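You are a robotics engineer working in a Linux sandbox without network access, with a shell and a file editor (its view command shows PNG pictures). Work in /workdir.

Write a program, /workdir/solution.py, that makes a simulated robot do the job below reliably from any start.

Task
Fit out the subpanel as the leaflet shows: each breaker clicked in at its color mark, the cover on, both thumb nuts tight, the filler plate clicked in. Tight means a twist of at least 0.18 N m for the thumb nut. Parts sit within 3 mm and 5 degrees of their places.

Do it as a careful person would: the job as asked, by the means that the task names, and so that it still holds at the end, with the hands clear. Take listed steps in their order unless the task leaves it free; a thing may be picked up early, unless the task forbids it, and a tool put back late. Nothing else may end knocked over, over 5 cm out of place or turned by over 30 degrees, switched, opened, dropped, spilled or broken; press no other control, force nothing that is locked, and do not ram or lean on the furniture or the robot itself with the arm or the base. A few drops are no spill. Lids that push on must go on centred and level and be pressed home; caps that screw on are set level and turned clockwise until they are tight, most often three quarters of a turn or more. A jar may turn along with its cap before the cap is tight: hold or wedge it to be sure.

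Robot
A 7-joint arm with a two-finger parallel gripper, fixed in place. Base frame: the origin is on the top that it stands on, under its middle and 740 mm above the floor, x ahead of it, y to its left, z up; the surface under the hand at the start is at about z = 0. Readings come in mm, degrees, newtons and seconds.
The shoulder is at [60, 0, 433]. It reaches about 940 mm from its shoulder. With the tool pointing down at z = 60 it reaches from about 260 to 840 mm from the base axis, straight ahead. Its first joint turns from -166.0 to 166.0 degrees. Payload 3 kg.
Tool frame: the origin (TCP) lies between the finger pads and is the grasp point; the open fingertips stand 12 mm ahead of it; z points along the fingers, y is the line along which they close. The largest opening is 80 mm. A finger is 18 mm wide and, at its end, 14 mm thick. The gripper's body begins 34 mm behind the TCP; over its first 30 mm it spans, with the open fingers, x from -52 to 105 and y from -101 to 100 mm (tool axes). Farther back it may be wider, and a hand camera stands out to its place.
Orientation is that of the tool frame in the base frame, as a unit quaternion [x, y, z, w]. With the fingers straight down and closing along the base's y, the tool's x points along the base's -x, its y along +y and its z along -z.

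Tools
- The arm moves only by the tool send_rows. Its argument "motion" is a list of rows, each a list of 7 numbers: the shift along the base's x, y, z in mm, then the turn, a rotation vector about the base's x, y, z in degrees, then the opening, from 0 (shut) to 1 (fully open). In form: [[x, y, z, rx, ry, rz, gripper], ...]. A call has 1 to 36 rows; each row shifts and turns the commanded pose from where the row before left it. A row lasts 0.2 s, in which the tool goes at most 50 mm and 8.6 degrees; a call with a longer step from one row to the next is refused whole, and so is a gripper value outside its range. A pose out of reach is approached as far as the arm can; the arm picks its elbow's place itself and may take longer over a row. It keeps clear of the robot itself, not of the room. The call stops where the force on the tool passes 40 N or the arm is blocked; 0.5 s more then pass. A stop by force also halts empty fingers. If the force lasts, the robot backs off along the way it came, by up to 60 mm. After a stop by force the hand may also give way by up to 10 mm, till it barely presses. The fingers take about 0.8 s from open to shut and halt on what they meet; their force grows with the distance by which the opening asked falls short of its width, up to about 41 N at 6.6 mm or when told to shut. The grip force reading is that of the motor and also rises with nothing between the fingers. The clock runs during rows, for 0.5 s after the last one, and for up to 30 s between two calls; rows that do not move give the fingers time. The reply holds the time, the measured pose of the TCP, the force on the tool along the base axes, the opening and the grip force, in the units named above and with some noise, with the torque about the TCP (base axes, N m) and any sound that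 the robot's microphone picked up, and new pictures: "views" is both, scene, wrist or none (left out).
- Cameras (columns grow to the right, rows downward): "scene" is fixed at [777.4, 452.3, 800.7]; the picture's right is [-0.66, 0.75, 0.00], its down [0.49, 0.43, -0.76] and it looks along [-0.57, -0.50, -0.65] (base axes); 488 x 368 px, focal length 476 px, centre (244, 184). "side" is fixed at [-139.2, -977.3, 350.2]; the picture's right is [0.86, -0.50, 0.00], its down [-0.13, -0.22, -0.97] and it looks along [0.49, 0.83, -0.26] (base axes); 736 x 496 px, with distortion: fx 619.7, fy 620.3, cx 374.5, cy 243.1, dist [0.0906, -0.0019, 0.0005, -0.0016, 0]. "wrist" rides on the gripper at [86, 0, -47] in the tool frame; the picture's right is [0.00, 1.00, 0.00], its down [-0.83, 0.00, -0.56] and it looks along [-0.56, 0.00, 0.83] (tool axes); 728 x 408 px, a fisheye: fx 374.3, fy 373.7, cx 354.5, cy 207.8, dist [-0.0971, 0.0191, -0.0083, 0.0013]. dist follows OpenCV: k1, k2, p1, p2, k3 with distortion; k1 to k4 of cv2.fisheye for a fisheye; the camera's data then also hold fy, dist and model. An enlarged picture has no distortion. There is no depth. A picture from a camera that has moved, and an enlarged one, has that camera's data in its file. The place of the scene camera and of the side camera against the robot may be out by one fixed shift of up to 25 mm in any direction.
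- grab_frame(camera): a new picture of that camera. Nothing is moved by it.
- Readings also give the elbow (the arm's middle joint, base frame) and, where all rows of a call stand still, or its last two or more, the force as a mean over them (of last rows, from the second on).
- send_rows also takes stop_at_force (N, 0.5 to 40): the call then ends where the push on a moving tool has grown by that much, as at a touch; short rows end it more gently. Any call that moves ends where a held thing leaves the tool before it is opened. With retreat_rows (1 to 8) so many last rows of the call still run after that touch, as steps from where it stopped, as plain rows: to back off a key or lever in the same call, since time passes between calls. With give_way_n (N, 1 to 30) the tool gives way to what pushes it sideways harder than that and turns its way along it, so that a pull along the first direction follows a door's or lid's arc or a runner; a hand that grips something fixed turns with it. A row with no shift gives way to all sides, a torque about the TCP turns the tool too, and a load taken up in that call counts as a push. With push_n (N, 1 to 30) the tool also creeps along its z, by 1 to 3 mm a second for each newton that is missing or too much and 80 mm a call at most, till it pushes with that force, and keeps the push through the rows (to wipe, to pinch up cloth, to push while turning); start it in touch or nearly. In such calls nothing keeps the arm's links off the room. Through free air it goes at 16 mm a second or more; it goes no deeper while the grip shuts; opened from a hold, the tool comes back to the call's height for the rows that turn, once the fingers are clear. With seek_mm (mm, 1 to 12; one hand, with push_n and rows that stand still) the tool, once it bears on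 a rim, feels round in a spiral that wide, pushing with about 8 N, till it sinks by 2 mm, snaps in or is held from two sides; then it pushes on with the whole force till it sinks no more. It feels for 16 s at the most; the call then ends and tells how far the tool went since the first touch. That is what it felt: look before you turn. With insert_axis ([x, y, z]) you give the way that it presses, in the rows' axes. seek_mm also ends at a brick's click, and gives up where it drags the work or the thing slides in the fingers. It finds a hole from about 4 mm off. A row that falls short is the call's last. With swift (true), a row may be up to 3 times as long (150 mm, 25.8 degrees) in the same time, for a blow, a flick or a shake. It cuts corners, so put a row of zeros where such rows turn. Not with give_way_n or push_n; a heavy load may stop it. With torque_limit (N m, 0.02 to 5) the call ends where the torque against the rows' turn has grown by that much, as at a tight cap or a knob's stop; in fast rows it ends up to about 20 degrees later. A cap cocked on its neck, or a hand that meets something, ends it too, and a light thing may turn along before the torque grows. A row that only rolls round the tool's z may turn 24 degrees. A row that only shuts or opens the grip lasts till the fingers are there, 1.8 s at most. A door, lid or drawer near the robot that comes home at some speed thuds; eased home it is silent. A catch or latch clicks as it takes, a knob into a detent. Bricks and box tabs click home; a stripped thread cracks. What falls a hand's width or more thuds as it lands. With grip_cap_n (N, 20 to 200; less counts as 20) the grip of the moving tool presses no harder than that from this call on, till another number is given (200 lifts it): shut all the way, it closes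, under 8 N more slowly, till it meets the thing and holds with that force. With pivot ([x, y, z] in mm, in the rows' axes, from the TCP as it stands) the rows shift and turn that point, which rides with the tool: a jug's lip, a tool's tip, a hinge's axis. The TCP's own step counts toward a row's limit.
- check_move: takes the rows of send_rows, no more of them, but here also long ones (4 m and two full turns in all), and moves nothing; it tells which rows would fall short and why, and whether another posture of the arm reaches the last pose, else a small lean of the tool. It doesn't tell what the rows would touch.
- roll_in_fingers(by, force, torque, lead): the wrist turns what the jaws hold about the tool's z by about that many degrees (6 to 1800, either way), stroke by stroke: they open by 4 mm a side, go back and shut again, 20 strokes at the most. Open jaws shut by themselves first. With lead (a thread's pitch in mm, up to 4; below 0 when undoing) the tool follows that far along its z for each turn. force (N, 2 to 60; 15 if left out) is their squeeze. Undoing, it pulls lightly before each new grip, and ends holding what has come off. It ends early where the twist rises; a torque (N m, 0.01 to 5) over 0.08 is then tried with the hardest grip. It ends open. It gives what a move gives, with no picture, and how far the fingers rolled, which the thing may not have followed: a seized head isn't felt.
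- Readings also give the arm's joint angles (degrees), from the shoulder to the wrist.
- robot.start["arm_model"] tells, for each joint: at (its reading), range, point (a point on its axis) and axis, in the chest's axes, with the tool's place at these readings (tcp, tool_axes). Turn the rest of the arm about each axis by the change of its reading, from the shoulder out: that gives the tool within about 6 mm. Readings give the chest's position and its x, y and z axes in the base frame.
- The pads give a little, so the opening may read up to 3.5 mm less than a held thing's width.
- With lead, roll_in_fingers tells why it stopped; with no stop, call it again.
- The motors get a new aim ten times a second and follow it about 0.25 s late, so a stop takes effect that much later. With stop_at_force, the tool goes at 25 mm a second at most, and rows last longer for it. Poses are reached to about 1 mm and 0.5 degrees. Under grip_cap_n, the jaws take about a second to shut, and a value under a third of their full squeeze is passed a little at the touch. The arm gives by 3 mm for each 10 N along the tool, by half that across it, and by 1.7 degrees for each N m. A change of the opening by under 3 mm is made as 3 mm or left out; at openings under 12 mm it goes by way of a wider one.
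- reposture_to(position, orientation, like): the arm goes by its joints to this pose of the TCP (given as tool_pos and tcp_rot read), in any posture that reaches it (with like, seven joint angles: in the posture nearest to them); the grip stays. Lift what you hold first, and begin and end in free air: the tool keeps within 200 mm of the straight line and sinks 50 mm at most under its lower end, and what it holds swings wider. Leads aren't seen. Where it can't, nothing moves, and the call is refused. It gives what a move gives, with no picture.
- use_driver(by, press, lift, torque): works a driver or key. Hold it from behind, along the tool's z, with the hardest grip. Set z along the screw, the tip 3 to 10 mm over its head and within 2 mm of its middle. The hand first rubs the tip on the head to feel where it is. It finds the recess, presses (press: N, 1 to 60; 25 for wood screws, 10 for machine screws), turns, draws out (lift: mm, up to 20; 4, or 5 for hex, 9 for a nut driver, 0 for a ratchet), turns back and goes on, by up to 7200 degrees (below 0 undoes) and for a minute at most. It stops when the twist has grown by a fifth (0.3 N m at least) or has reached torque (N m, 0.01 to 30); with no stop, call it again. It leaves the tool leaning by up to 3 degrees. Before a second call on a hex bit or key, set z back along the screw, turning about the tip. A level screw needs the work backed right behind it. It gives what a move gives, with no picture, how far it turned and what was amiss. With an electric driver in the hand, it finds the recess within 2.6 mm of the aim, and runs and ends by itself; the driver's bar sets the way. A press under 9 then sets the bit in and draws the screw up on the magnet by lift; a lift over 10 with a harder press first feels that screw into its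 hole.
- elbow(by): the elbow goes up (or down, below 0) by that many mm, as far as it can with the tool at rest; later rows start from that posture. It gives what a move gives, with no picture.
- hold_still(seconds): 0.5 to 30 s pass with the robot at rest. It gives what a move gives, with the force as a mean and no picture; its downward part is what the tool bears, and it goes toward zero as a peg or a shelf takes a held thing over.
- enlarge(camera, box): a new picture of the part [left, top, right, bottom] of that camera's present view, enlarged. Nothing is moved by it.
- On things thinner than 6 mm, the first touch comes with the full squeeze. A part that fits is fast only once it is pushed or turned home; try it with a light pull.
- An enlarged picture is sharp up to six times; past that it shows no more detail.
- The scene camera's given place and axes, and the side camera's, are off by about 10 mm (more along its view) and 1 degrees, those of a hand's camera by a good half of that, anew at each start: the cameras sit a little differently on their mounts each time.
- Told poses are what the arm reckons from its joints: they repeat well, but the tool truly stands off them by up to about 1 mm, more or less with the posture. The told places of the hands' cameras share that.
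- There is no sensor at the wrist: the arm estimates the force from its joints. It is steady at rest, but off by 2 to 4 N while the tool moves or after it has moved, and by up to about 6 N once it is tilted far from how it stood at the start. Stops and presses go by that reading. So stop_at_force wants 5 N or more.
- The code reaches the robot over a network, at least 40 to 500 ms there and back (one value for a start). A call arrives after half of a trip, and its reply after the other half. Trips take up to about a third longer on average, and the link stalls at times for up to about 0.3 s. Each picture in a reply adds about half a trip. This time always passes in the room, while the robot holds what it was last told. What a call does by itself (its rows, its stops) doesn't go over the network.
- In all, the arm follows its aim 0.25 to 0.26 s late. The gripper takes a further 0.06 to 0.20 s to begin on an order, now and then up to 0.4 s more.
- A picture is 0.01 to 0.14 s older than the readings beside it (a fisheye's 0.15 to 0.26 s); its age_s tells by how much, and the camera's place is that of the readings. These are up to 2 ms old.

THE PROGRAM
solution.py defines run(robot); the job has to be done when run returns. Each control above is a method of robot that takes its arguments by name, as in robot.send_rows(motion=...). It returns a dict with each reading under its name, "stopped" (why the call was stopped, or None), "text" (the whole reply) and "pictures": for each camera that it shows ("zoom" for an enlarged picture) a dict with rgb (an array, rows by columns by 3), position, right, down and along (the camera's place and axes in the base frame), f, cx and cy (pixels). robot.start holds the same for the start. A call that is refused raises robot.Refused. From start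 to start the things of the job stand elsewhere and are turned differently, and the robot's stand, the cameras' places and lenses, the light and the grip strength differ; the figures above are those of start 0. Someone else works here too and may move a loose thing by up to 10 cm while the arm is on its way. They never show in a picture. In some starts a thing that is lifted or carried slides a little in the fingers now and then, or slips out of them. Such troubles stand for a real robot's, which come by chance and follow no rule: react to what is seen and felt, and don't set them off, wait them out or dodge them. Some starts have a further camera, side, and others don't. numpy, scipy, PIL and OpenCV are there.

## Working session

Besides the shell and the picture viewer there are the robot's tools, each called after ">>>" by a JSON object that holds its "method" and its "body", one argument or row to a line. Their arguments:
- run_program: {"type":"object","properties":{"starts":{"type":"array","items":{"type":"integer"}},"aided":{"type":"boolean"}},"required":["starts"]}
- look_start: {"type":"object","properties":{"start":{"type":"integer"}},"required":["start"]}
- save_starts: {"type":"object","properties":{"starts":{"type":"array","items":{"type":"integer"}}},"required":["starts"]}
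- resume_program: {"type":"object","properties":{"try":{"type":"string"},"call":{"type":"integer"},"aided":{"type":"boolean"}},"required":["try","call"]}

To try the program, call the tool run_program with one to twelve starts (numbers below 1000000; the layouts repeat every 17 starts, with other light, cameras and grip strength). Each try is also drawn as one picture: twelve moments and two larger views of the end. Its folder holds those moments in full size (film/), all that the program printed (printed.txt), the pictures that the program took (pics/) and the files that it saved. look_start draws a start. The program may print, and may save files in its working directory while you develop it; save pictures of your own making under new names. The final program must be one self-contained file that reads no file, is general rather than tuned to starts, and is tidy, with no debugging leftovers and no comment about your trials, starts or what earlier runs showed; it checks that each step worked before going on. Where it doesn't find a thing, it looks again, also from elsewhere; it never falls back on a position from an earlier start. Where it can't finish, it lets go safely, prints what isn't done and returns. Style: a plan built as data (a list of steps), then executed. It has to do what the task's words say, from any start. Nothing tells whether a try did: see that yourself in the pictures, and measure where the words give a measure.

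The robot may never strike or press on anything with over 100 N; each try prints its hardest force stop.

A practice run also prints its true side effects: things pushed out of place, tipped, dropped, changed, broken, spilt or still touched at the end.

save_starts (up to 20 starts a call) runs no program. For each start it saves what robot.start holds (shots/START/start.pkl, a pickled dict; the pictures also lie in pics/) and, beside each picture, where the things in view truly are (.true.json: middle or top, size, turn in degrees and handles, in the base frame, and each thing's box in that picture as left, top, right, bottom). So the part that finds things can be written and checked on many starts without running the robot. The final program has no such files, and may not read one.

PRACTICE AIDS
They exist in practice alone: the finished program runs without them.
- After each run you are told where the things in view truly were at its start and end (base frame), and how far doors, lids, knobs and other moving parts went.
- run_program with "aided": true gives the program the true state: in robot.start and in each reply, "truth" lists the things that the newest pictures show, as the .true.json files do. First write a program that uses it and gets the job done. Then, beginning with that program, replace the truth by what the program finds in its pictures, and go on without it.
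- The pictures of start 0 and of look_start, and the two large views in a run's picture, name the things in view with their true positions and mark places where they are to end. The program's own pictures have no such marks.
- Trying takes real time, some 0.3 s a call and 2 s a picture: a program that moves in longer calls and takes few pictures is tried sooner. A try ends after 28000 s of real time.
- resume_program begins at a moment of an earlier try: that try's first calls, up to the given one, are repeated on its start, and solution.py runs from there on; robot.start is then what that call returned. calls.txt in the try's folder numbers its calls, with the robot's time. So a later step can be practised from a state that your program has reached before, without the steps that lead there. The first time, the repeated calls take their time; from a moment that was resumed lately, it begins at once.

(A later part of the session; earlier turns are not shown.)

```bash
cd /workdir && cat src/d_find.py src/e_hand.py
```

```text
# --------------------------------------------------------------------------
# Finding a shape in pictures: by its colours first, then by its edges
# --------------------------------------------------------------------------

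# How each paint looks against the bench: log brightness, log red over green and log green over blue,
# each with its spread. A paint that looks otherwise in deep shade or in a glint has a second line.
LOOKS = (
    ("bench", (-0.15, -0.02, -0.02), (0.50, 0.07, 0.08)),
    ("black", (-0.70, -0.20, -0.32), (0.55, 0.08, 0.08)),
    ("black", (-1.50, -0.05, -0.10), (0.40, 0.15, 0.18)),
    ("paper", (0.00, -0.19, -0.28), (0.60, 0.08, 0.10)),
    ("grey", (-0.10, -0.28, -0.42), (0.55, 0.09, 0.10)),
    ("white", (0.50, -0.20, -0.28), (0.35, 0.07, 0.07)),
    ("blue", (-0.20, -0.68, -0.85), (0.60, 0.25, 0.22)),
    ("blue", (0.20, -0.40, -0.62), (0.50, 0.09, 0.10)),
    ("red", (-0.60, 0.80, -0.20), (0.60, 0.30, 0.20)),
    ("red", (0.10, 0.25, -0.26), (0.50, 0.15, 0.08)),
    ("green", (0.10, -0.85, 0.25), (0.60, 0.30, 0.30)),
    ("green", (0.30, -0.48, -0.05), (0.50, 0.10, 0.12)),
    ("yellow", (0.30, -0.03, 1.10), (0.55, 0.12, 0.50)),
    ("brass", (-0.20, 0.05, 0.62), (0.65, 0.15, 0.30)),
    ("brass", (0.65, -0.25, 0.40), (0.35, 0.15, 0.35)),
    ("hole", (-2.10, 0.40, 0.30), (0.70, 0.50, 0.50)),
)
PAINTS = list(dict.fromkeys(paint for paint, _, _ in LOOKS))
WORTH = dict.fromkeys((*COLOURS, "hole"), 4)


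class Chart:
    """A picture laid on a level square, as evidence of each paint against the bench."""

    def __init__(self, view, centre, half, cell, floor=0.0):
        self.view, self.cell, self.floor = view, cell, floor
        ticks = np.arange(-half, half, cell)
        self.grid = np.stack(np.meshgrid(centre[0] + ticks, centre[1] + ticks, floor, indexing="ij"), -1)[:, :, 0]
        pixels = view.project(self.grid)
        self.seen = view.shows(pixels) & ~view.hides(self.grid)
        blur = 0.4 * cell * view.focal[0] / (view.eye[2] - floor)
        picture = cv2.GaussianBlur(view.rgb.astype(np.float32), (0, 0), max(blur, 0.5))
        level = np.log(cv2.remap(picture, pixels.astype(np.float32), None, cv2.INTER_LINEAR) + 4)
        tones = np.dstack([level[..., 1], level[..., 0] - level[..., 1], level[..., 1] - level[..., 2]])
        warmth = tones[..., 1] + tones[..., 2]
        tones -= np.median(tones[self.seen & (warmth >= np.median(warmth[self.seen]))], axis=0)
        bench = (self.seen & (np.abs(tones[..., 1:]).max(-1) < 0.12)).astype(np.float32)
        tones[..., 0] -= self.blurred(tones[..., 0] * bench, 70) / (self.blurred(bench, 70) + 0.02)
        self.tones = tones
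        odds = np.full((len(PAINTS), *warmth.shape), 0.02, np.float32)
        for paint, mean, spread in LOOKS:
            odds[PAINTS.index(paint)] += np.exp(-0.5 * (((tones - mean) / spread) ** 2).sum(-1))
        self.evidence = self.seen * np.clip(np.log(odds / (odds[0] ** 0.6 * odds.max(0) ** 0.4)) / 2, -1, 1)

    def blurred(self, layer, millimetres):
        small = max(1, int(millimetres / self.cell / 4))
        coarse = cv2.resize(layer, None, fx=1 / small, fy=1 / small, interpolation=cv2.INTER_AREA)
        return cv2.resize(cv2.GaussianBlur(coarse, (0, 0), millimetres / self.cell / small), layer.shape[::-1])

    def cells(self, points):
        """Where points show on the chart, and how many cells they move per millimetre."""
        eye = self.view.eye
        gain = (eye[2] - self.floor) / np.maximum(eye[2] - points[:, 2:], 1)
        return (eye[:2] + (points[:, :2] - eye[:2]) * gain - self.grid[0, 0, :2]) / self.cell, gain / self.cell

    def match(self, shape, T, offsets):
        """The evidence, in square millimetres, for the shape at T moved by each offset; and the most there can be."""
        eye = apply(inv(T), self.view.eye)
        area = (shape.normals * unit(eye - shape.spots)).sum(1)
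        facing = np.flatnonzero(area > 0)
        facing = facing[~rays_blocked(eye, shape.spots[facing], shape.boxes)]
        lit = 0.65 + 0.35 * unit(shape.normals[facing]) @ T[2, :3]
        weights = area[facing] * lit * [WORTH.get(paint, 1) for paint in shape.paints[facing]]
        layers = np.array([PAINTS.index(paint) for paint in shape.paints[facing]])
        at, gain = self.cells(apply(T, shape.spots[facing]))
        size = len(self.grid)
        rows, columns = (np.clip(at[:, k] + 0.5 + np.outer(offsets[:, k], gain), 0, size - 1).astype(int) for k in (0, 1))
        return self.evidence.ravel()[(layers * size + rows) * size + columns] @ weights, weights.sum() + 1e-6

    def search(self, shape, poses, reach, step):
        """The best level shift of each pose within reach, as (evidence, share of the most, pose), best first."""
        ticks = np.arange(-(reach // step), reach // step + 1) * step
        offsets = np.stack(np.meshgrid(ticks, ticks), -1).reshape(-1, 2)
        offsets = offsets[np.hypot(*offsets.T) <= reach + step / 2]
        found = []
        for T in poses:
            scores, most = self.match(shape, T, offsets)
            found.append((scores.max(), scores.max() / most, shift(*offsets[scores.argmax()]) @ T))
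        return sorted(found, key=lambda entry: -entry[0])


def edge_points(shape, spacing):
    lengths = np.linalg.norm(shape.edges[:, 1] - shape.edges[:, 0], axis=1)
    counts = np.maximum(1, (lengths / spacing).astype(int))
    first, second = np.repeat(shape.edges, counts, axis=0).transpose(1, 0, 2)
    share = np.concatenate([(np.arange(n) + 0.5) / n for n in counts])[:, None]
    return first + share * (second - first), unit(second - first)


def edge_peaks(view, pixels, normals, scales, reach):
    """Across each point of an outline: how far off the picture's edges lie, in mm, and how clear they are."""
    ticks = np.linspace(-1.5 * reach, 1.5 * reach, 61)
    across = pixels[:, None] + normals[:, None] * (ticks * scales[:, None])[..., None]
    step, along = normals[:, None], (normals[:, ::-1] * [1, -1] * scales[:, None])[:, None]
    slope = sum(view.sample(across + k * along + step) - view.sample(across + k * along - step) for k in (-0.6, 0, 0.6))
    slope = np.linalg.norm(slope / 3, axis=-1) / np.sqrt(view.sample(across).mean(-1) / 100 + 0.1)
    before, middle, after = slope[:, :-2], slope[:, 1:-1], slope[:, 2:]
    peak = (middle > before) & (middle >= after)
    nudge = 0.5 * (before - after) / np.where(peak, before - 2 * middle + after, -np.inf)
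    return ticks[1:-1] + nudge * (ticks[1] - ticks[0]), peak * middle ** 2 / (middle ** 2 + 25 ** 2)


def refine(shape, view, T, spread, reaches, axes=np.eye(3)):
    """The pose near T that lays the shape's edges on the picture's, and the share of them that show.

    spread is the error to expect along and about the axes; reaches say how far to look, round by round."""
    points, directions = edge_points(shape, max(1.5, np.ptp(shape.bounds, axis=0).max() / 70))
    pivot = pose(apply(T, shape.middle), axes)
    numbers, prior = np.zeros(6), 1 / np.square(spread, dtype=float)

    def placed(x):
        return pivot @ twist(x) @ inv(pivot) @ T

    for reach in reaches:
        now = placed(numbers)
        world = apply(now, points)
        clear = (view.shows(view.project(world), 8) & ((world - view.eye) @ view.camera[:3, 2] > 10)
                 & ~view.hides(world) & ~rays_blocked(apply(inv(now), view.eye), points, shape.boxes))
        if clear.sum() < 12:
            return T, 0.0
        pixels, scales = view.project(world[clear]), 1 / view.grain(world[clear])
        normals = unit(view.project(apply(now, (points + 0.1 * directions)[clear])) - pixels)[:, ::-1] * [1, -1]
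        slopes = np.stack([((view.project(apply(placed(numbers + 0.01 * row), points[clear])) - pixels) * normals).sum(1)
                           for row in np.eye(6)], 1) / scales[:, None] / 0.01
        offsets, clarity = edge_peaks(view, pixels, normals, scales, reach)
        change = np.zeros(6)
        for width in np.geomspace(0.6 * reach, 0.25 * reach, 8):
            pull = clarity * np.exp(-0.5 * ((offsets - (slopes @ change)[:, None]) / width) ** 2)
            total = pull.sum(1)
            wanted, trust = (pull * offsets).sum(1) / (total + 1e-9), total / (total + 0.3)
            weighed = slopes.T * trust / (0.25 + 0.4 * reach) ** 2
            change = np.linalg.solve(weighed @ slopes + np.diag(prior), weighed @ wanted - prior * numbers)
        numbers = numbers + change
    return placed(numbers), trust.mean()


def distinct(found, count, distance, angle):
    """The first entries, each ending in a pose, that differ from those before them."""
    kept = []
    for entry in found:
        if all((np.array(apart(entry[-1], other[-1])) > (distance, angle)).any() for other in kept):
            kept.append(entry)
        if len(kept) == count:
            break
    return kept


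def locate(shape, chart, poses, reach, lift=0.1):
    """Where the shape shows best, within reach of one of the poses: (evidence, its share, edge support, pose)."""
    step = max(3.0, np.ptp(shape.bounds, axis=0).max() / 14)
    results, leeway = [], 0.01 if shape.round else 7.5
    for _, _, T in distinct(chart.search(shape, poses, reach, step)[:60], 4, 2 * step, 25):
        middle = pose(apply(T, shape.middle))
        turned = [middle @ turn("z", angle) @ inv(middle) @ T for angle in np.linspace(-leeway, leeway, 7)]
        T = chart.search(shape, turned, step, step / 4)[0][2]
        finest = max(0.7, 0.6 * chart.view.grain(middle[:3, 3]))
        T, support = refine(shape, chart.view, T, [step, step, lift, 0.1, 0.1, leeway / 2], np.geomspace(0.6 * step + 1, finest, 3))
        evidence, most = chart.match(shape, T, np.zeros((1, 2)))
        results.append((evidence[0], evidence[0] / most, support, T))
    return max(results, key=lambda result: result[0] * result[2])


# --------------------------------------------------------------------------
# The hand: moving, gripping, looking
# --------------------------------------------------------------------------

class Trouble(Exception):
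    """Something did not go as planned."""


class Hand:
    def __init__(self, robot):
        self.robot = robot
        self.reply = robot.start
        self.aim = self.pose
        self.opening = min(1.0, self.gap / FULL_GAP)
        self.mount = np.eye(4)
        self.lens = None
        self.sounds = ""
        self.catches = 0  # how many were heard to take, less those heard to let go

    @property
    def pose(self):
        return pose(self.reply["tool_pos"], Rotation.from_quat(self.reply["tcp_rot"]).as_matrix())

    @property
    def joints(self):
        return np.array(self.reply["joint angles"], float)

    @property
    def gap(self):
        return self.reply["finger_gap"]

    @property
    def force(self):
        return np.array(self.reply.get("mean force", self.reply["force"]), float)

    @property
    def clicked(self):
        """Whether a catch was heard to take, and not to let go again."""
        return self.sounds.rfind("snap") > self.sounds.rfind("pop")

    def call(self, control, **arguments):
        try:
            reply = getattr(self.robot, control)(**arguments)
        except self.robot.Refused as refusal:
            raise Trouble(f"{control} was refused: {refusal}") from None
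        if "tool_pos" in reply:
            self.reply = reply
        heard = " ".join(line for line in reply["text"].splitlines() if line.startswith("heard"))
        self.sounds += heard
        self.catches += heard.count("snap") - heard.count("pop")
        return reply

    def rows(self, poses):
        return [np.r_[B[:3, 3] - A[:3, 3], rotvec(B[:3, :3] @ A[:3, :3].T), self.opening].round(5).tolist()
                for A, B in zip(poses, poses[1:])]

    def can_pass(self, waypoints):
        return not self.call("check_move", motion=self.rows([self.aim, *waypoints])).get("would fall short")

    def move(self, *waypoints, step=40.0, spin=8.0, rest=0, **options):
        """Takes the tool through the waypoints, step mm and spin degrees a row; tells whether it got there."""
        rows = self.rows(fill_in([self.aim, *waypoints], step, spin)) if waypoints else []
        rows += [[0.0] * 6 + [self.opening]] * rest
        for first in range(0, len(rows), 36):
            reply = self.call("send_rows", motion=rows[first:first + 36], **options)
            if reply["stopped"] or "out of reach" in reply["text"]:
                self.aim = self.pose
                return False
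        if "push_n" in options:
            self.aim = self.pose
        elif waypoints:
            self.aim = waypoints[-1]
        return True

    def go(self, *waypoints, **options):
        if not self.move(*waypoints, **options):
            raise Trouble(f"the arm did not get there: {self.reply['stopped'] or 'out of reach'}")

    def creep(self, *waypoints):
        """Moves slowly, and gives up at a touch."""
        self.go(*waypoints, step=20, stop_at_force=8)

    def roll(self, degrees, spin, **options):
        """Rolls the tool about the fingers; tells whether it met no twist that stopped it."""
        self.move(*[self.aim @ turn("z", degrees * share) for share in (0.5, 1)], spin=spin, **options)
        return not self.reply["stopped"]

    def settle(self):
        """Lets the arm come to rest, and reckons further moves from where it truly is."""
        self.move(rest=2)
        self.aim = self.pose

    def jaws(self, width):
        if abs(width - self.opening * FULL_GAP) > 0.1:
            self.opening = width / FULL_GAP
            self.move(rest=1)

    def reposture(self, joints, splits=2):
        T = tool_at(joints)
        try:
            self.call("reposture_to", position=T[:3, 3].tolist(), like=joints.tolist(),
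                      orientation=Rotation.from_matrix(T[:3, :3]).as_quat().tolist())
        except Trouble:
            if not splits:
                raise
            self.reposture((self.joints + joints) / 2, splits - 1)
            self.reposture(joints, splits - 1)
        self.aim = self.pose if self.reply["stopped"] else T
        if self.reply["stopped"]:
            raise Trouble(f"the arm was stopped: {self.reply['stopped']}")

    def swing(self, joints, room):
        """Takes the empty hand to a posture, round the things in the room; tells whether there was a way."""
        if np.abs(joints - self.joints).max() < 0.5:
            return True
        route = find_route(self.joints, joints, PALM + fingers(self.opening * FULL_GAP), room)
        for posture in route:
            self.reposture(posture)
        return bool(route) and self.move(rest=1)

    def look(self, screens, points=None):
        """The whole picture, or the part of it round the points enlarged."""
        screens = [*screens, (self.pose, finger_boxes(self.gap) + PALM_BOXES)]
        if points is None:
            self.lens = View(self.call("grab_frame", camera="wrist")["pictures"]["wrist"], self.mount, screens)
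            return self.lens
        pixels = self.lens.pixels(apply(inv(self.pose @ CAMERA_ON_TOOL @ self.mount), points))
        low, high = pixels.min(0), pixels.max(0)
        half = np.minimum(max((high - low).max() / 2, 45), self.lens.size / 2)
        middle = np.clip((low + high) / 2, half, self.lens.size - half)
        frame = np.r_[middle - half, middle + half].round().astype(int).tolist()
        return View(self.call("enlarge", camera="wrist", box=frame)["pictures"]["zoom"], self.mount, screens)
```

```bash
cd /workdir && cat src/f_plan.py
```

```text
# --------------------------------------------------------------------------
# What stands on the bench, and how a thing can be carried across it
# --------------------------------------------------------------------------

UNSEEN_TOP = 470.0
LOOSE_TOP = 88.0
CARRY_HEIGHTS = ((88, 88), (88, 105), (105, 105), (88, 117), (117, 117), (88, 129), (129, 129), (152, 152))
MOST_EFFORT = 900


@dataclass(eq=False)
class Thing:
    kind: str
    pose: np.ndarray
    fitted: bool = False

    @property
    def shape(self):
        return SHAPES[self.kind]

    @property
    def middle(self):
        return apply(self.pose, self.shape.middle)

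    @property
    def corners(self):
        return apply(self.pose, corners(self.shape.bounds))


class Bench:
    def __init__(self):
        self.things = []
        self.feet = np.zeros((0, 2), np.float32)  # where things have stood
        self.ground = None  # the outline of the stretch of bench that the work was laid out on

    def add(self, thing):
        self.things.append(thing)
        feet = thing.corners[thing.corners[:, 2] < thing.corners[:, 2].min() + 10, :2]
        self.feet = np.concatenate([self.feet, feet]).astype(np.float32)

    def mark_ground(self):
        self.ground = cv2.convexHull(self.feet)

    def all(self, kind):
        return [thing for thing in self.things if thing.kind == kind]

    def screens(self, without=None):
        return [(np.eye(4), [*STAND_BOXES, TRUNK_BOX]),
                *[(thing.pose, thing.shape.boxes) for thing in self.things if thing is not without]]

    def solids(self, without=None):
        return STAND + Solids(*[(thing.pose, thing.shape.bulk) for thing in self.things if thing is not without])

    def room(self, without=None):
        """All that the arm has to keep clear of, the unseen space round the work included."""
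        known = np.concatenate([self.feet, corners(box(-200, 200, -200, 200, 0, 0))[:, :2]])
        outwards = [turn("z", angle) for angle in range(0, 360, 30)]
        wall = [box(0, 900, -1200, 1200, 0, UNSEEN_TOP)]
        fence = [(T @ shift((known @ T[:2, 0]).max() + 250 if self.all("leaflet") else 240), wall) for T in outwards]
        return self.solids(without) + Solids(*fence)

    def inside(self, point):
        """How far a point lies within the ground, and so away from the bench's edges."""
        return cv2.pointPolygonTest(self.ground, (float(point[0]), float(point[1])), True)


@dataclass(eq=False)
class Grip:
    hold: np.ndarray  # the tool in the thing's frame
    width: float  # nothing for a fingertip that presses on the thing
    fitting: bool = False
    cost: float = 0.0

    @property
    def opening(self):
        return min(max(self.width + 14, 24), FULL_GAP) if self.width else 0.0


@dataclass(eq=False)
class Leg:
    """One move of a thing: the grip, the posture at the perch, the tool's way and the thing's goal."""
    grip: Grip
    posture: np.ndarray
    way: list
    goal: np.ndarray
    cost: float
    final: bool = False


def perch_over(G):
    """Where the hand waits and looks before it goes to G."""
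    back = G @ shift(z=-70)
    return shift(z=max(0, 135 - back[2, 3])) @ back


def approach(G):
    return [perch_over(G), G @ shift(z=-28), G]


def tilt_of(T):
    return math.degrees(math.acos(np.clip(-T[2, 2], -1, 1)))


@cache
def grips(shape, up):
    """The ways to close the fingers on a thing that lies with its direction up uppermost, the best first."""
    down, own, found = -np.array(up, float), Solids((np.eye(4), shape.boxes)), []
    depth = (corners(shape.bounds) @ down).max()
    tips = corners(box(-9, 9, 0, 0, 0, FINGERTIP))
    for rank, pinch in enumerate(shape.pinches):
        axis = np.eye(3)[pinch.axis]
        if abs(axis @ down) > 0.5:
            continue
        for tilt, y in product((0, 22, -22, 27, -27, 13, -13, 35, -35, 43, -43), (axis, -axis)):
            z = twist(np.r_[0, 0, 0, tilt * axis])[:3, :3] @ down
            hold = pose(pinch.point, np.array([np.cross(y, z), y, z]).T)
            hold[2, 3] += max(0, pinch.ledge + 2.6 - apply(hold, tips)[:, 2].min())
            hold[:3, 3] -= down * max(0, (apply(hold, tips) @ down).max() + 1.8 - depth)
            holds = np.array([shift(z=extra) @ hold for extra in (0, 1, 2)])
            clear = (PALM + fingers(pinch.width + 2)).gap(holds, own) > 0.5
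            for yaw in range(0, 180, 30) if shape.round else [0]:
                if clear.any():
                    found.append(Grip(turn("z", yaw) @ holds[clear.argmax()], pinch.width,
                                      rank == 0 and z[2] < -0.999, abs(tilt) / 4 + 2 * rank))
    return sorted(found, key=lambda grip: grip.cost)


def presses(shape, T, heading):
    """The ways to set the shut fingertips on a thing so that it slides along heading and does not tip."""
    spots, middle = apply(T, shape.spots), apply(T, shape.middle)
    usable = (unit(shape.normals) @ T[2, :3] > 0.9) & ~np.isin(shape.paints, COLOURS)
    usable[usable] = ~rays_blocked(apply(inv(T), middle + 1e5 * UP), shape.spots[usable], shape.boxes)
    foot = cv2.convexHull(spots[spots[:, 2] < spots[:, 2].min() + 1, :2].astype(np.float32))
    steady = [p for p in spots[usable] if all(cv2.pointPolygonTest(foot, tuple(q[:2]), True) > spare
                                              for q, spare in ((p, 4), (p + 0.6 * p[2] * heading, -2.5)))]
    if not steady:
        return
    outward = math.degrees(math.atan2(middle[1] - SHOULDER[1], middle[0] - SHOULDER[0]))
    points = [min(steady, key=lambda p: np.linalg.norm((p - aim)[:2])) for aim in (middle, middle + 14 * heading)]
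    for point, tilt, yaw, flip in product(points, (0, 25, 38), (0, 180, 30, -30, 60, -60, 90, -90, 135, -135), (0, 180)):
        G = pose(point) @ turn("z", outward + yaw) @ turn("y", -tilt) @ turn("z", flip) @ TOOL_DOWN
        yield Grip(inv(T) @ G @ shift(9 * np.sign(round(G[2, 0], 3)), 0, -FINGERTIP), 0.0)


def yaw_and_slope(T):
    """The heading of the tool's closing line, and the tool's turn once that heading is taken out."""
    yaw = math.degrees(math.atan2(-T[0, 1], T[1, 1]))
    return yaw, turn("z", -yaw) @ pose(turn=T[:3, :3])


def sweeps(A, B):
    """Ways from A to B, round the arm's foot or straight, each with a cost."""
    (yaw_a, slope_a), (yaw_b, slope_b) = yaw_and_slope(A), yaw_and_slope(B)
    a, b = (complex(*(T[:2, 3] - SHOULDER[:2])) for T in (A, B))
    swing = np.angle(b / a)
    roll = (yaw_b - yaw_a - math.degrees(swing) + 180) % 360 - 180
    shares = np.linspace(0, 1, 9)
    slopes = [between(slope_a, slope_b, share) for share in shares]
    heights = np.interp(shares, (0, 0.5) if B[2, 3] > A[2, 3] else (0.5, 1), (A[2, 3], B[2, 3]))
    tracks = [(abs(a) + radial * (abs(b) - abs(a))) * np.exp(1j * (np.angle(a) + shares * swing))
              for radial in (shares, 1 - (1 - shares) ** 3, shares ** 3)]
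    for detour, track in enumerate([*tracks, a + shares * (b - a)]):
        for spin in (roll, roll - math.copysign(360, roll))[:1 + (abs(roll) > 50)]:
            yaws = yaw_a + shares * (math.degrees(swing) + spin)
            yield abs(spin) / 25 + 1.5 * detour, [flat(SHOULDER[0] + p.real, SHOULDER[1] + p.imag, yaw, z) @ slope
                                                  for p, yaw, z, slope in zip(track, yaws, heights, slopes)]


def cheapest(legs, count):
    """The best of the first few legs that there are."""
    return min(islice(filter(None, legs), count), key=lambda leg: leg.cost, default=None)


class Planner:
    """Finds the next leg that brings a thing to its place, by way of the bench if it has to be taken anew."""

    def __init__(self, bench, thing, places, aside=(0, 0, 0), banned=()):
        self.bench, self.thing, self.shape, self.places = bench, thing, thing.shape, places
        self.room = bench.room(without=thing)
        self.aside, self.banned = aside, banned
        self.known, self.effort = {}, 0

    def stances(self, G, opening, spare):
        """The postures at the perch from which the hand may come to G, if there is room for it there."""
        key = G.round(2).tobytes(), opening, spare
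            poses, jaws = fill_in(approach(G), 14), fingers(opening)
            fits = (len(self.clear_postures(G, spare)) and hand_clearance(poses, PALM, self.room).min() > 6 + spare
                    and jaws.lowest(poses).min() > 1 and jaws.gap(poses, self.room).min() > 2.5 + spare)
            self.known[key] = self.clear_postures(poses[0], spare) if fits else ()

    def clear_postures(self, T, spare):
        found = postures(T, 8.0)
        found = found[joint_slack(found) > 2 + spare]
        for other in self.banned:
            found = found[np.abs(found - other).max(1) > 25]
        return found[arm_clearance(found, PALM, self.room) > 20 + spare] if len(found) else found

    def course(self, starts, G, way, load, spare):
        """The cost and first posture of the best way for the arm to come to G and go on from there."""
        coming, going = fill_in(approach(G), 30, 9), fill_in([G, *way], 30, 9)
        paths = follow(starts, np.concatenate([coming, going[1:]]))
        paths = paths[joint_slack(paths[:, -1]) > 2 + spare]
        costs = awkwardness(paths[:, ::2]).max(1, initial=0)
        self.effort += 1
        for k in np.argsort(costs)[:8]:
            if (arm_clearance(paths[k, len(coming) - 1:], PALM + load, self.room).min() > 18 + spare
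                    and arm_clearance(paths[k, :len(coming)], PALM, self.room).min() > 18 + spare):
                return costs[k], paths[k, 0]
        return None

    def ways(self, G, T, load, spare):
        """Ways through the air from over G to over T that keep the hand and its load clear."""
        lows = [load.lowest(X[None])[0] for X in (G, T)]
        carried, outward = load + PALM, unit(G[:2, 3] - SHOULDER[:2])
        for sidestep in range(0, 100, 12):
            low = pose(np.r_[sidestep * outward, 16]) @ G
            if carried.gap(fill_in([low, shift(z=130) @ low]), STAND).min() > 12:
                break
        rise = [shift(z=16) @ G, low] if sidestep else []
        tried = set()
        for first, last in CARRY_HEIGHTS:
            if last < lows[1] + 16:
                continue
            for cost, sweep in sweeps(shift(z=first - lows[0] - 16) @ low, shift(z=last - lows[1]) @ T):
                poses = fill_in(sweep, 25, 10)
                if (cost not in tried and load.lowest(poses).min() > LOOSE_TOP - 25
                        and carried.gap(poses, self.room).min() > 10 + spare):
                    tried.add(cost)
                    yield cost + (first + last) / 60, rise + sweep

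    def carry(self, start, goal, grip, final, spare):
        G, T = start @ grip.hold, goal @ grip.hold
        starts = self.stances(G, grip.opening, spare) if tilt_of(T) < 80 and self.effort < MOST_EFFORT else ()
        if not len(starts) or not (final or len(self.stances(T, grip.opening, 4.0))):
            return None
        load = Solids((inv(grip.hold), self.shape.boxes))
        for cost, way in islice(self.ways(G, pose(self.aside) @ T if final else T, load, spare), 4):
            found = self.course(starts, G, [*way, T], load, spare)
            if found:
                return Leg(grip, found[1], way, goal, found[0] + cost + grip.cost + max(0, tilt_of(T) - 69), final)
        return None

    def carries(self, start, goal, final=False, spare=0.0):
        up = start[2, :3] * (np.abs(start[2, :3]) == np.abs(start[2, :3]).max())
        return (self.carry(start, goal, grip, final, spare)
                for grip in grips(self.shape, tuple(np.sign(up))) if grip.fitting or not final)

    def finishes(self, start, spare=0.0):
        return (leg for place in self.places for leg in self.carries(start, place, True, spare))

    def merit(self, points, liked=400.0):
        """How handy each spot on the bench is: near the liked reach, with no tall thing close by."""
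        reach = np.linalg.norm(points - SHOULDER[:2], axis=1)
        space = self.room.point_gap(np.c_[points, np.full(len(points), 70.0)])
        return np.minimum(space, 130) - np.maximum(0, liked - 80 - reach) - np.maximum(0, reach - liked) * 0.6

    def stops(self, rest):
        """For one bare spot of the bench after another, the poses in which the thing could rest there."""
        ticks = np.arange(-900, 901, 25.0)
        points = np.array([point for point in product(ticks, ticks) if self.bench.inside(point) > 10])
        radius = np.linalg.norm(np.ptp(self.shape.bounds, axis=0)[:2]) / 2
        points = points[self.room.point_gap(np.c_[points, np.full(len(points), 5.0)]) > radius + 8]
        target = self.places[0][:2, 3]
        liked = min(np.linalg.norm(target - SHOULDER[:2]) + 70, 470)
        merits = (self.merit(points, liked) - np.linalg.norm(points - target, axis=1) / 8
                  + np.minimum([self.bench.inside(point) for point in points], 70))
        chosen = []
        for point in points[np.argsort(-merits)]:
            if len(chosen) < 8 and all(np.linalg.norm(point - other) > 65 for other in chosen):
                chosen.append(point)
                yield [flat(*point, yaw) @ rest for yaw in ([0] if self.shape.round else range(0, 360, 30))]

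    def stand_ups(self, start, spare=0.0):
        """Legs that leave the thing upright where it can be taken for fitting."""
        for poses in self.stages:
            legs = [cheapest(self.carries(start, stage, spare=spare), 1) for stage in poses]
            yield from (leg for leg in sorted(filter(None, legs), key=lambda leg: leg.cost) if self.serves(leg.goal))

    def serves(self, stage):
        key = stage.tobytes()
            self.known[key] = any(self.finishes(stage, 2.0))

    def turnings(self, start):
        """Legs that leave the thing on the same side, where it can be stood up."""
        rest = max(self.shape.rests, key=lambda T: T[2, :3] @ start[2, :3])
        for halfway in chain.from_iterable(self.stops(rest)):
            leg = cheapest(self.carries(start, halfway), 1)
            if leg and any(self.stand_ups(halfway, 2.0)):
                yield leg

    def slides(self, start):
        """Legs that slide the thing under a fingertip to a handier spot."""
        steps = np.array([turn("z", angle)[:3, 0] * length for angle in range(0, 360, 20) for length in (30, 55, 80)])
        here = self.thing.middle
        gains = self.merit((here + steps)[:, :2]) - self.merit(here[None, :2])
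        body = Solids((np.eye(4), self.shape.boxes))
        gap = min(6.0, body.gap(start[None], self.room)[0] - 1)
        for step in steps[np.argsort(-gains)][:(gains > 8).sum()]:
            goal = pose(step) @ start
            if (self.bench.inside(here + step) < min(10, self.bench.inside(here))
                    or body.gap(fill_in([start, goal], 8), self.room).min() < gap):
                continue
            for grip in presses(self.shape, start, unit(step)):
                G, T = start @ grip.hold, goal @ grip.hold
                starts = self.stances(G, 0.0, 0.0)
                found = len(starts) and len(self.stances(T, 0.0, 0.0)) and self.course(starts, G, [T], Solids(), 0.0)
                if found and (PALM + fingers(0)).gap(fill_in([G, T]), self.room).min() > 4:
                    yield Leg(grip, found[1], [T], goal, found[0])

    @cached_property
    def stages(self):
        return list(self.stops(self.shape.rests[0]))

    def leg(self, stage):
        """A leg that fits the thing (stage 0), or that brings it one, two or three legs short of that."""
        legs = (self.finishes, self.stand_ups, self.turnings, self.slides)[stage]
        return cheapest(legs(self.thing.pose), 1 if stage else 4)
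```

```bash
cd /workdir && cat src/g_look.py
```

```text
# --------------------------------------------------------------------------
# Looking the bench over
# --------------------------------------------------------------------------

PARTS = {"blue breaker": 2, "red breaker": 2, "green breaker": 1, "yellow breaker": 1, "thumb nut": 2, "filler plate": 1}
# The small parts are easily taken for a stain: they have to show more of their colours or of their edges.
PROOF = {"filler plate": (0.72, 0.25), "thumb nut": (0.3, 0.28)}
# Places for the camera: reach from the shoulder, height and outward pitch.
OVERLOOKS = ((360, 560, 0), (500, 600, 0), (560, 560, 15))


def bearing_of(point):
    return math.degrees(math.atan2(point[1] - SHOULDER[1], point[0] - SHOULDER[0]))


def blobs(chart):
    """Points where something small stands out from the bench, the clearest first."""
    layer = dict(zip(PAINTS, np.maximum(chart.evidence, 0)))
    bare = (chart.seen & (np.abs(chart.tones[..., 1:]).max(-1) < 0.14)).astype(np.float32)
    solid = np.max([layer[paint] for paint in ("black", "white", *COLOURS)], axis=0)
    found = []
    for strength, size in ((solid, 13), (np.maximum(layer["brass"], layer["yellow"]), 6)):
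        score = chart.blurred(strength, size) - chart.blurred(strength, 4 * size)
        score *= np.minimum(1, 2.2 * chart.blurred(bare, 3.5 * size) / (chart.blurred(np.float32(chart.seen), 3.5 * size) + 0.01))
        width = int(4 * size / chart.cell) | 1
        peaks = (score == cv2.dilate(score, np.ones((width, width)))) & (score > 0.13) & chart.seen
        found += zip(score[peaks], chart.grid[peaks])
    return [point for _, point in sorted(found, key=lambda entry: -entry[0])]


def shows_colour(thing, chart):
    """Whether a breaker's handle and mark show in its own colour."""
    shape = thing.shape
    coloured = np.isin(shape.paints, COLOURS)
    if not coloured.any():
        return True
    eye = apply(inv(thing.pose), chart.view.eye)
    spots = shape.spots[coloured & ((shape.normals * (eye - shape.spots)).sum(1) > 0)]
    spots = spots[~rays_blocked(eye, spots, shape.boxes)]
    rows, columns = np.clip(chart.cells(apply(thing.pose, spots))[0] + 0.5, 0, len(chart.grid) - 1).astype(int).T
    votes = {paint: (chart.evidence[PAINTS.index(paint), rows, columns] > 0.3).sum() for paint in COLOURS}
    own = votes.pop(shape.paints[coloured][0])
    return own > max(0.15 * len(spots), *votes.values())


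def identify(view, point):
    """The part that stands near the point, if any."""
    chart, found = Chart(view, point, 110, 1.5), []
    for kind in PARTS:
        shape = SHAPES[kind]
        poses = [flat(*point[:2], yaw) @ rest for rest in shape.rests for yaw in ([0] if shape.round else range(0, 360, 15))]
        evidence, share, support, T = locate(shape, chart, poses, 18 if shape.round else 40)
        least_share, least_support = PROOF.get(kind, (0.3, 0.2))
        if share > least_share and support > least_support and share * support > 0.1:
            found.append((evidence * support, Thing(kind, T)))
    found.sort(key=lambda entry: -entry[0])
    return next((thing for score, thing in found if score > 0.65 * found[0][0] and shows_colour(thing, chart)), None)


def align(mount, panel, sightings):
    """The camera's mount and the panel's pose that agree best with sightings (view, model points, pixels)."""
    def solution(x):
        return twist(x[:6]), flat(*panel[:2, 3], yaw_of(panel)) @ flat(*x[6:])

    def misfit(x):
        camera, T = solution(x)
        misses = [(view.pixels(apply(inv(view.told @ camera) @ T, points)) - pixels).ravel() * 6 / math.sqrt(len(points))
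                  for view, points, pixels in sightings]
        return np.concatenate([*misses, x / [6, 6, 6, 0.6, 0.6, 0.6, 30, 30, 5]])

    return solution(least_squares(misfit, np.r_[mount[:3, 3], rotvec(mount[:3, :3]), np.zeros(3)], loss="soft_l1").x)


class Lookout:
    """Keeps the notes of the bench true to what the wrist camera sees."""

    def __init__(self, hand, bench):
        self.hand, self.bench = hand, bench

    @property
    def panel(self):
        return self.bench.all("panel")[0]

    def look(self, points=None, without=None):
        return self.hand.look(self.bench.screens(without), points)

    def stand_at(self, ways):
        """Brings the tool to the start of the way that the arm can follow best, and gives that way."""
        room, options = self.bench.room(), []
        for way in ways:
            poses = fill_in(way)
            if hand_clearance(poses, PALM + fingers(0), room).min() > 20:
                options += [(awkwardness(path).max() + np.abs(path[0] - self.hand.joints).max() / 25, path, way)
                            for path in follow(postures(way[0], 8.0), poses) if joint_slack(path).min() > 2]
        options = (option for option in sorted(options, key=lambda option: option[0])
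                   if arm_clearance(option[1], PALM, room).min() > 22)
        return next((way for _, path, way in islice(options, 3) if self.hand.swing(path[0], room)), None)

    def overlooks(self, near, stride):
        """Pictures from above, stride degrees apart round the arm; those of the place near the point first."""
        self.hand.jaws(0)
        first = np.clip(bearing_of(near), -85, 85)
        bearings = [bearing for bearing in first + stride * np.arange(-10, 11) if abs(bearing) < 105]
        cameras = [flat(*SHOULDER[:2], bearing) @ shift(reach, 0, height) @ turn("y", -pitch) @ TOOL_DOWN @ turn("z", 90)
                   for (reach, height, pitch), bearing in product(OVERLOOKS, bearings)]
        for camera in sorted(cameras, key=lambda T: np.linalg.norm((apply(T, [0, -30, 580]) - near)[:2])):
            if self.stand_at([[camera @ inv(CAMERA_ON_TOOL)]]):
                yield self.look()

    def find_large(self, kind, near, poses=None):
        """Finds the panel, the leaflet or the cover: near one of the poses, or else anywhere."""
        shape = SHAPES[kind]
        for view in self.overlooks(near, 38):
            chart = Chart(view, view.eye, 720, 4.0)
            anywhere = [flat(*view.eye[:2], yaw) for yaw in range(0, 360, 12)]
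            _, share, support, T = locate(shape, chart, poses or anywhere, 170 if poses else 400, lift=5)
            if share > 0.4 and support > 0.25 and share * support > 0.15:
                thing = Thing(kind, T)
                self.bench.add(thing)
                return thing, view
        raise Trouble(f"the {kind} is nowhere to be seen")

    def missing(self, kinds):
        return [kind for kind in kinds if len(self.bench.all(kind)) < PARTS.get(kind, 1)]

    def find_parts(self, kinds, near):
        """Looks until none of the parts of these kinds is missing."""
        blanks = []
        for count, view in enumerate(self.overlooks(near, 20)):
            for point in blobs(Chart(view, view.eye, 620, 3.5, floor=12)):
                if (np.linalg.norm((point - SHOULDER)[:2]) < 930 and np.linalg.norm(point - near) < 340 + 25 * count
                        and np.linalg.norm((point - view.eye)[:2]) < 520 and self.bench.solids().point_gap(point) > 14
                        and sum(np.linalg.norm(point - blank) < 30 for blank in blanks) < 2):
                    thing = identify(self.look(point + corners(box(-70, 70, -70, 70, 0, 0))), point)
                    if not (thing and self.note(thing)):
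                        blanks.append(point)
                if not self.missing(kinds):
                    return

    def note(self, found):
        """Notes a part as newly found or, with all of its kind known, as moved; tells whether it is news."""
        if self.bench.solids().point_gap(found.middle) < 5:
            return False
        if not self.missing([found.kind]):
            others = [thing for thing in self.bench.all(found.kind)
                      if not thing.fitted and np.linalg.norm(thing.middle - found.middle) < 150]
            if not others:
                return False
            self.bench.things.remove(min(others, key=lambda thing: np.linalg.norm(thing.middle - found.middle)))
        self.bench.add(found)
        return True

    def seek(self, kind, near):
        if kind in PARTS:
            self.find_parts([kind], near)
        else:
            with suppress(Trouble):
                self.find_large(kind, near)

    def calibrate(self, views):
        """Learns how the camera sits on the hand, from these and further pictures of the panel."""
        hand, panel = self.hand, self.panel
        points = edge_points(panel.shape, 12)[0]

        def sighting(view, doubt):
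            view.camera = view.told @ hand.mount
            view.screens = [screen for screen in view.screens if screen[1] is not panel.shape.boxes]
            T = panel.pose
            if doubt > 6:
                T = locate(panel.shape, Chart(view, panel.middle, 400, 3.0), [T], doubt, lift=6)[3]
            T, _ = refine(panel.shape, view, T, [4, 4, 4, 1, 1, 1], (4, 2.5, 1.5, 1) if doubt > 2 else (1.5, 1))
            shown = points[view.shows(view.project(apply(T, points))) & ~view.hides(apply(T, points))]
            return view, shown, view.project(apply(T, shown))

        sightings = [sighting(view, 25) for view in views]
        outward = unit(panel.pose[:2, 3] - SHOULDER[:2])
        spot = panel.pose[:2, 3] + outward * max(0, 345 - np.linalg.norm(panel.pose[:2, 3] - SHOULDER[:2]))
        across = np.array([-outward[1], outward[0]])
        for height, doubt, rolls in ((400, 20, (-90, 90)), (205, 4, (135, 45, -45, -135))):
            way = self.stand_at([flat(*spot + across * side * roll / 135, bearing_of(spot) + start + roll, height) @ TOOL_DOWN
                                 for roll in np.linspace(rolls[0], rolls[-1], 7)]
                                for side, start in product((80, -80), (0, 45, -45, 90, -90, 180)))
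            if way is None:
                raise Trouble("the camera cannot be brought over the panel")
            stride = 6 // (len(rolls) - 1)
            for k in range(0, 7, stride):
                hand.go(*way[max(0, k - stride + 1):k + 1], rest=2)
                views.append(self.look())
                sightings.append(sighting(views[-1], doubt))
                hand.mount, panel.pose = align(hand.mount, panel.pose, sightings)
        hand.mount, panel.pose = align(hand.mount, panel.pose, [sighting(view, 1) for view in views])

    def survey(self):
        hand = self.hand
        hand.go(shift(z=max(0, UNSEEN_TOP + 60 - hand.aim[2, 3])) @ hand.aim)
        panel, view = self.find_large("panel", hand.aim[:3, 3] + [400, 0, 0])
        behind = [panel.pose @ flat(0, 265, yaw) @ SHAPES["leaflet"].rests[0] for yaw in (-4, 4)]
        leaflet, leaflet_view = self.find_large("leaflet", behind[0][:3, 3], behind)
        self.calibrate([view, leaflet_view])
        leaflet.pose = locate(leaflet.shape, Chart(leaflet_view, leaflet.middle, 600, 4.0), [leaflet.pose], 30, lift=2)[3]
        self.find_large("cover", apply(panel.pose, [-250, 0, 0]))
        self.find_parts(PARTS, apply(panel.pose, [350, -40, 0]))
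        self.bench.mark_ground()

    def confirm(self, thing):
        """Measures a thing anew from close by; tells whether it is still about where it was."""
        shape = thing.shape
        size = np.ptp(shape.bounds, axis=0).max()
        view = self.look(apply(thing.pose, corners(shape.bounds + [[-14], [14]])), without=thing)
        chart = Chart(view, thing.middle, size + 70, size / 110 + 0.5)
        _, share, support, T = locate(shape, chart, [thing.pose], 10)
        if support < 0.22 or share < 0.2:
            return False
        thing.pose = T
        return True

    def hold_of(self, thing, hold):
        """How the fingers hold a thing that may have slid between them."""
        tool = self.hand.pose
        T = tool @ inv(hold)
        view = self.hand.look([], apply(T, corners(thing.shape.bounds + [[-8], [8]])))
        T, support = refine(thing.shape, view, T, [2, 0.4, 2, 0.7, 4, 0.7], (3, 1.6, 0.9, 0.6), tool[:3, :3])
        return inv(T) @ tool, support
```

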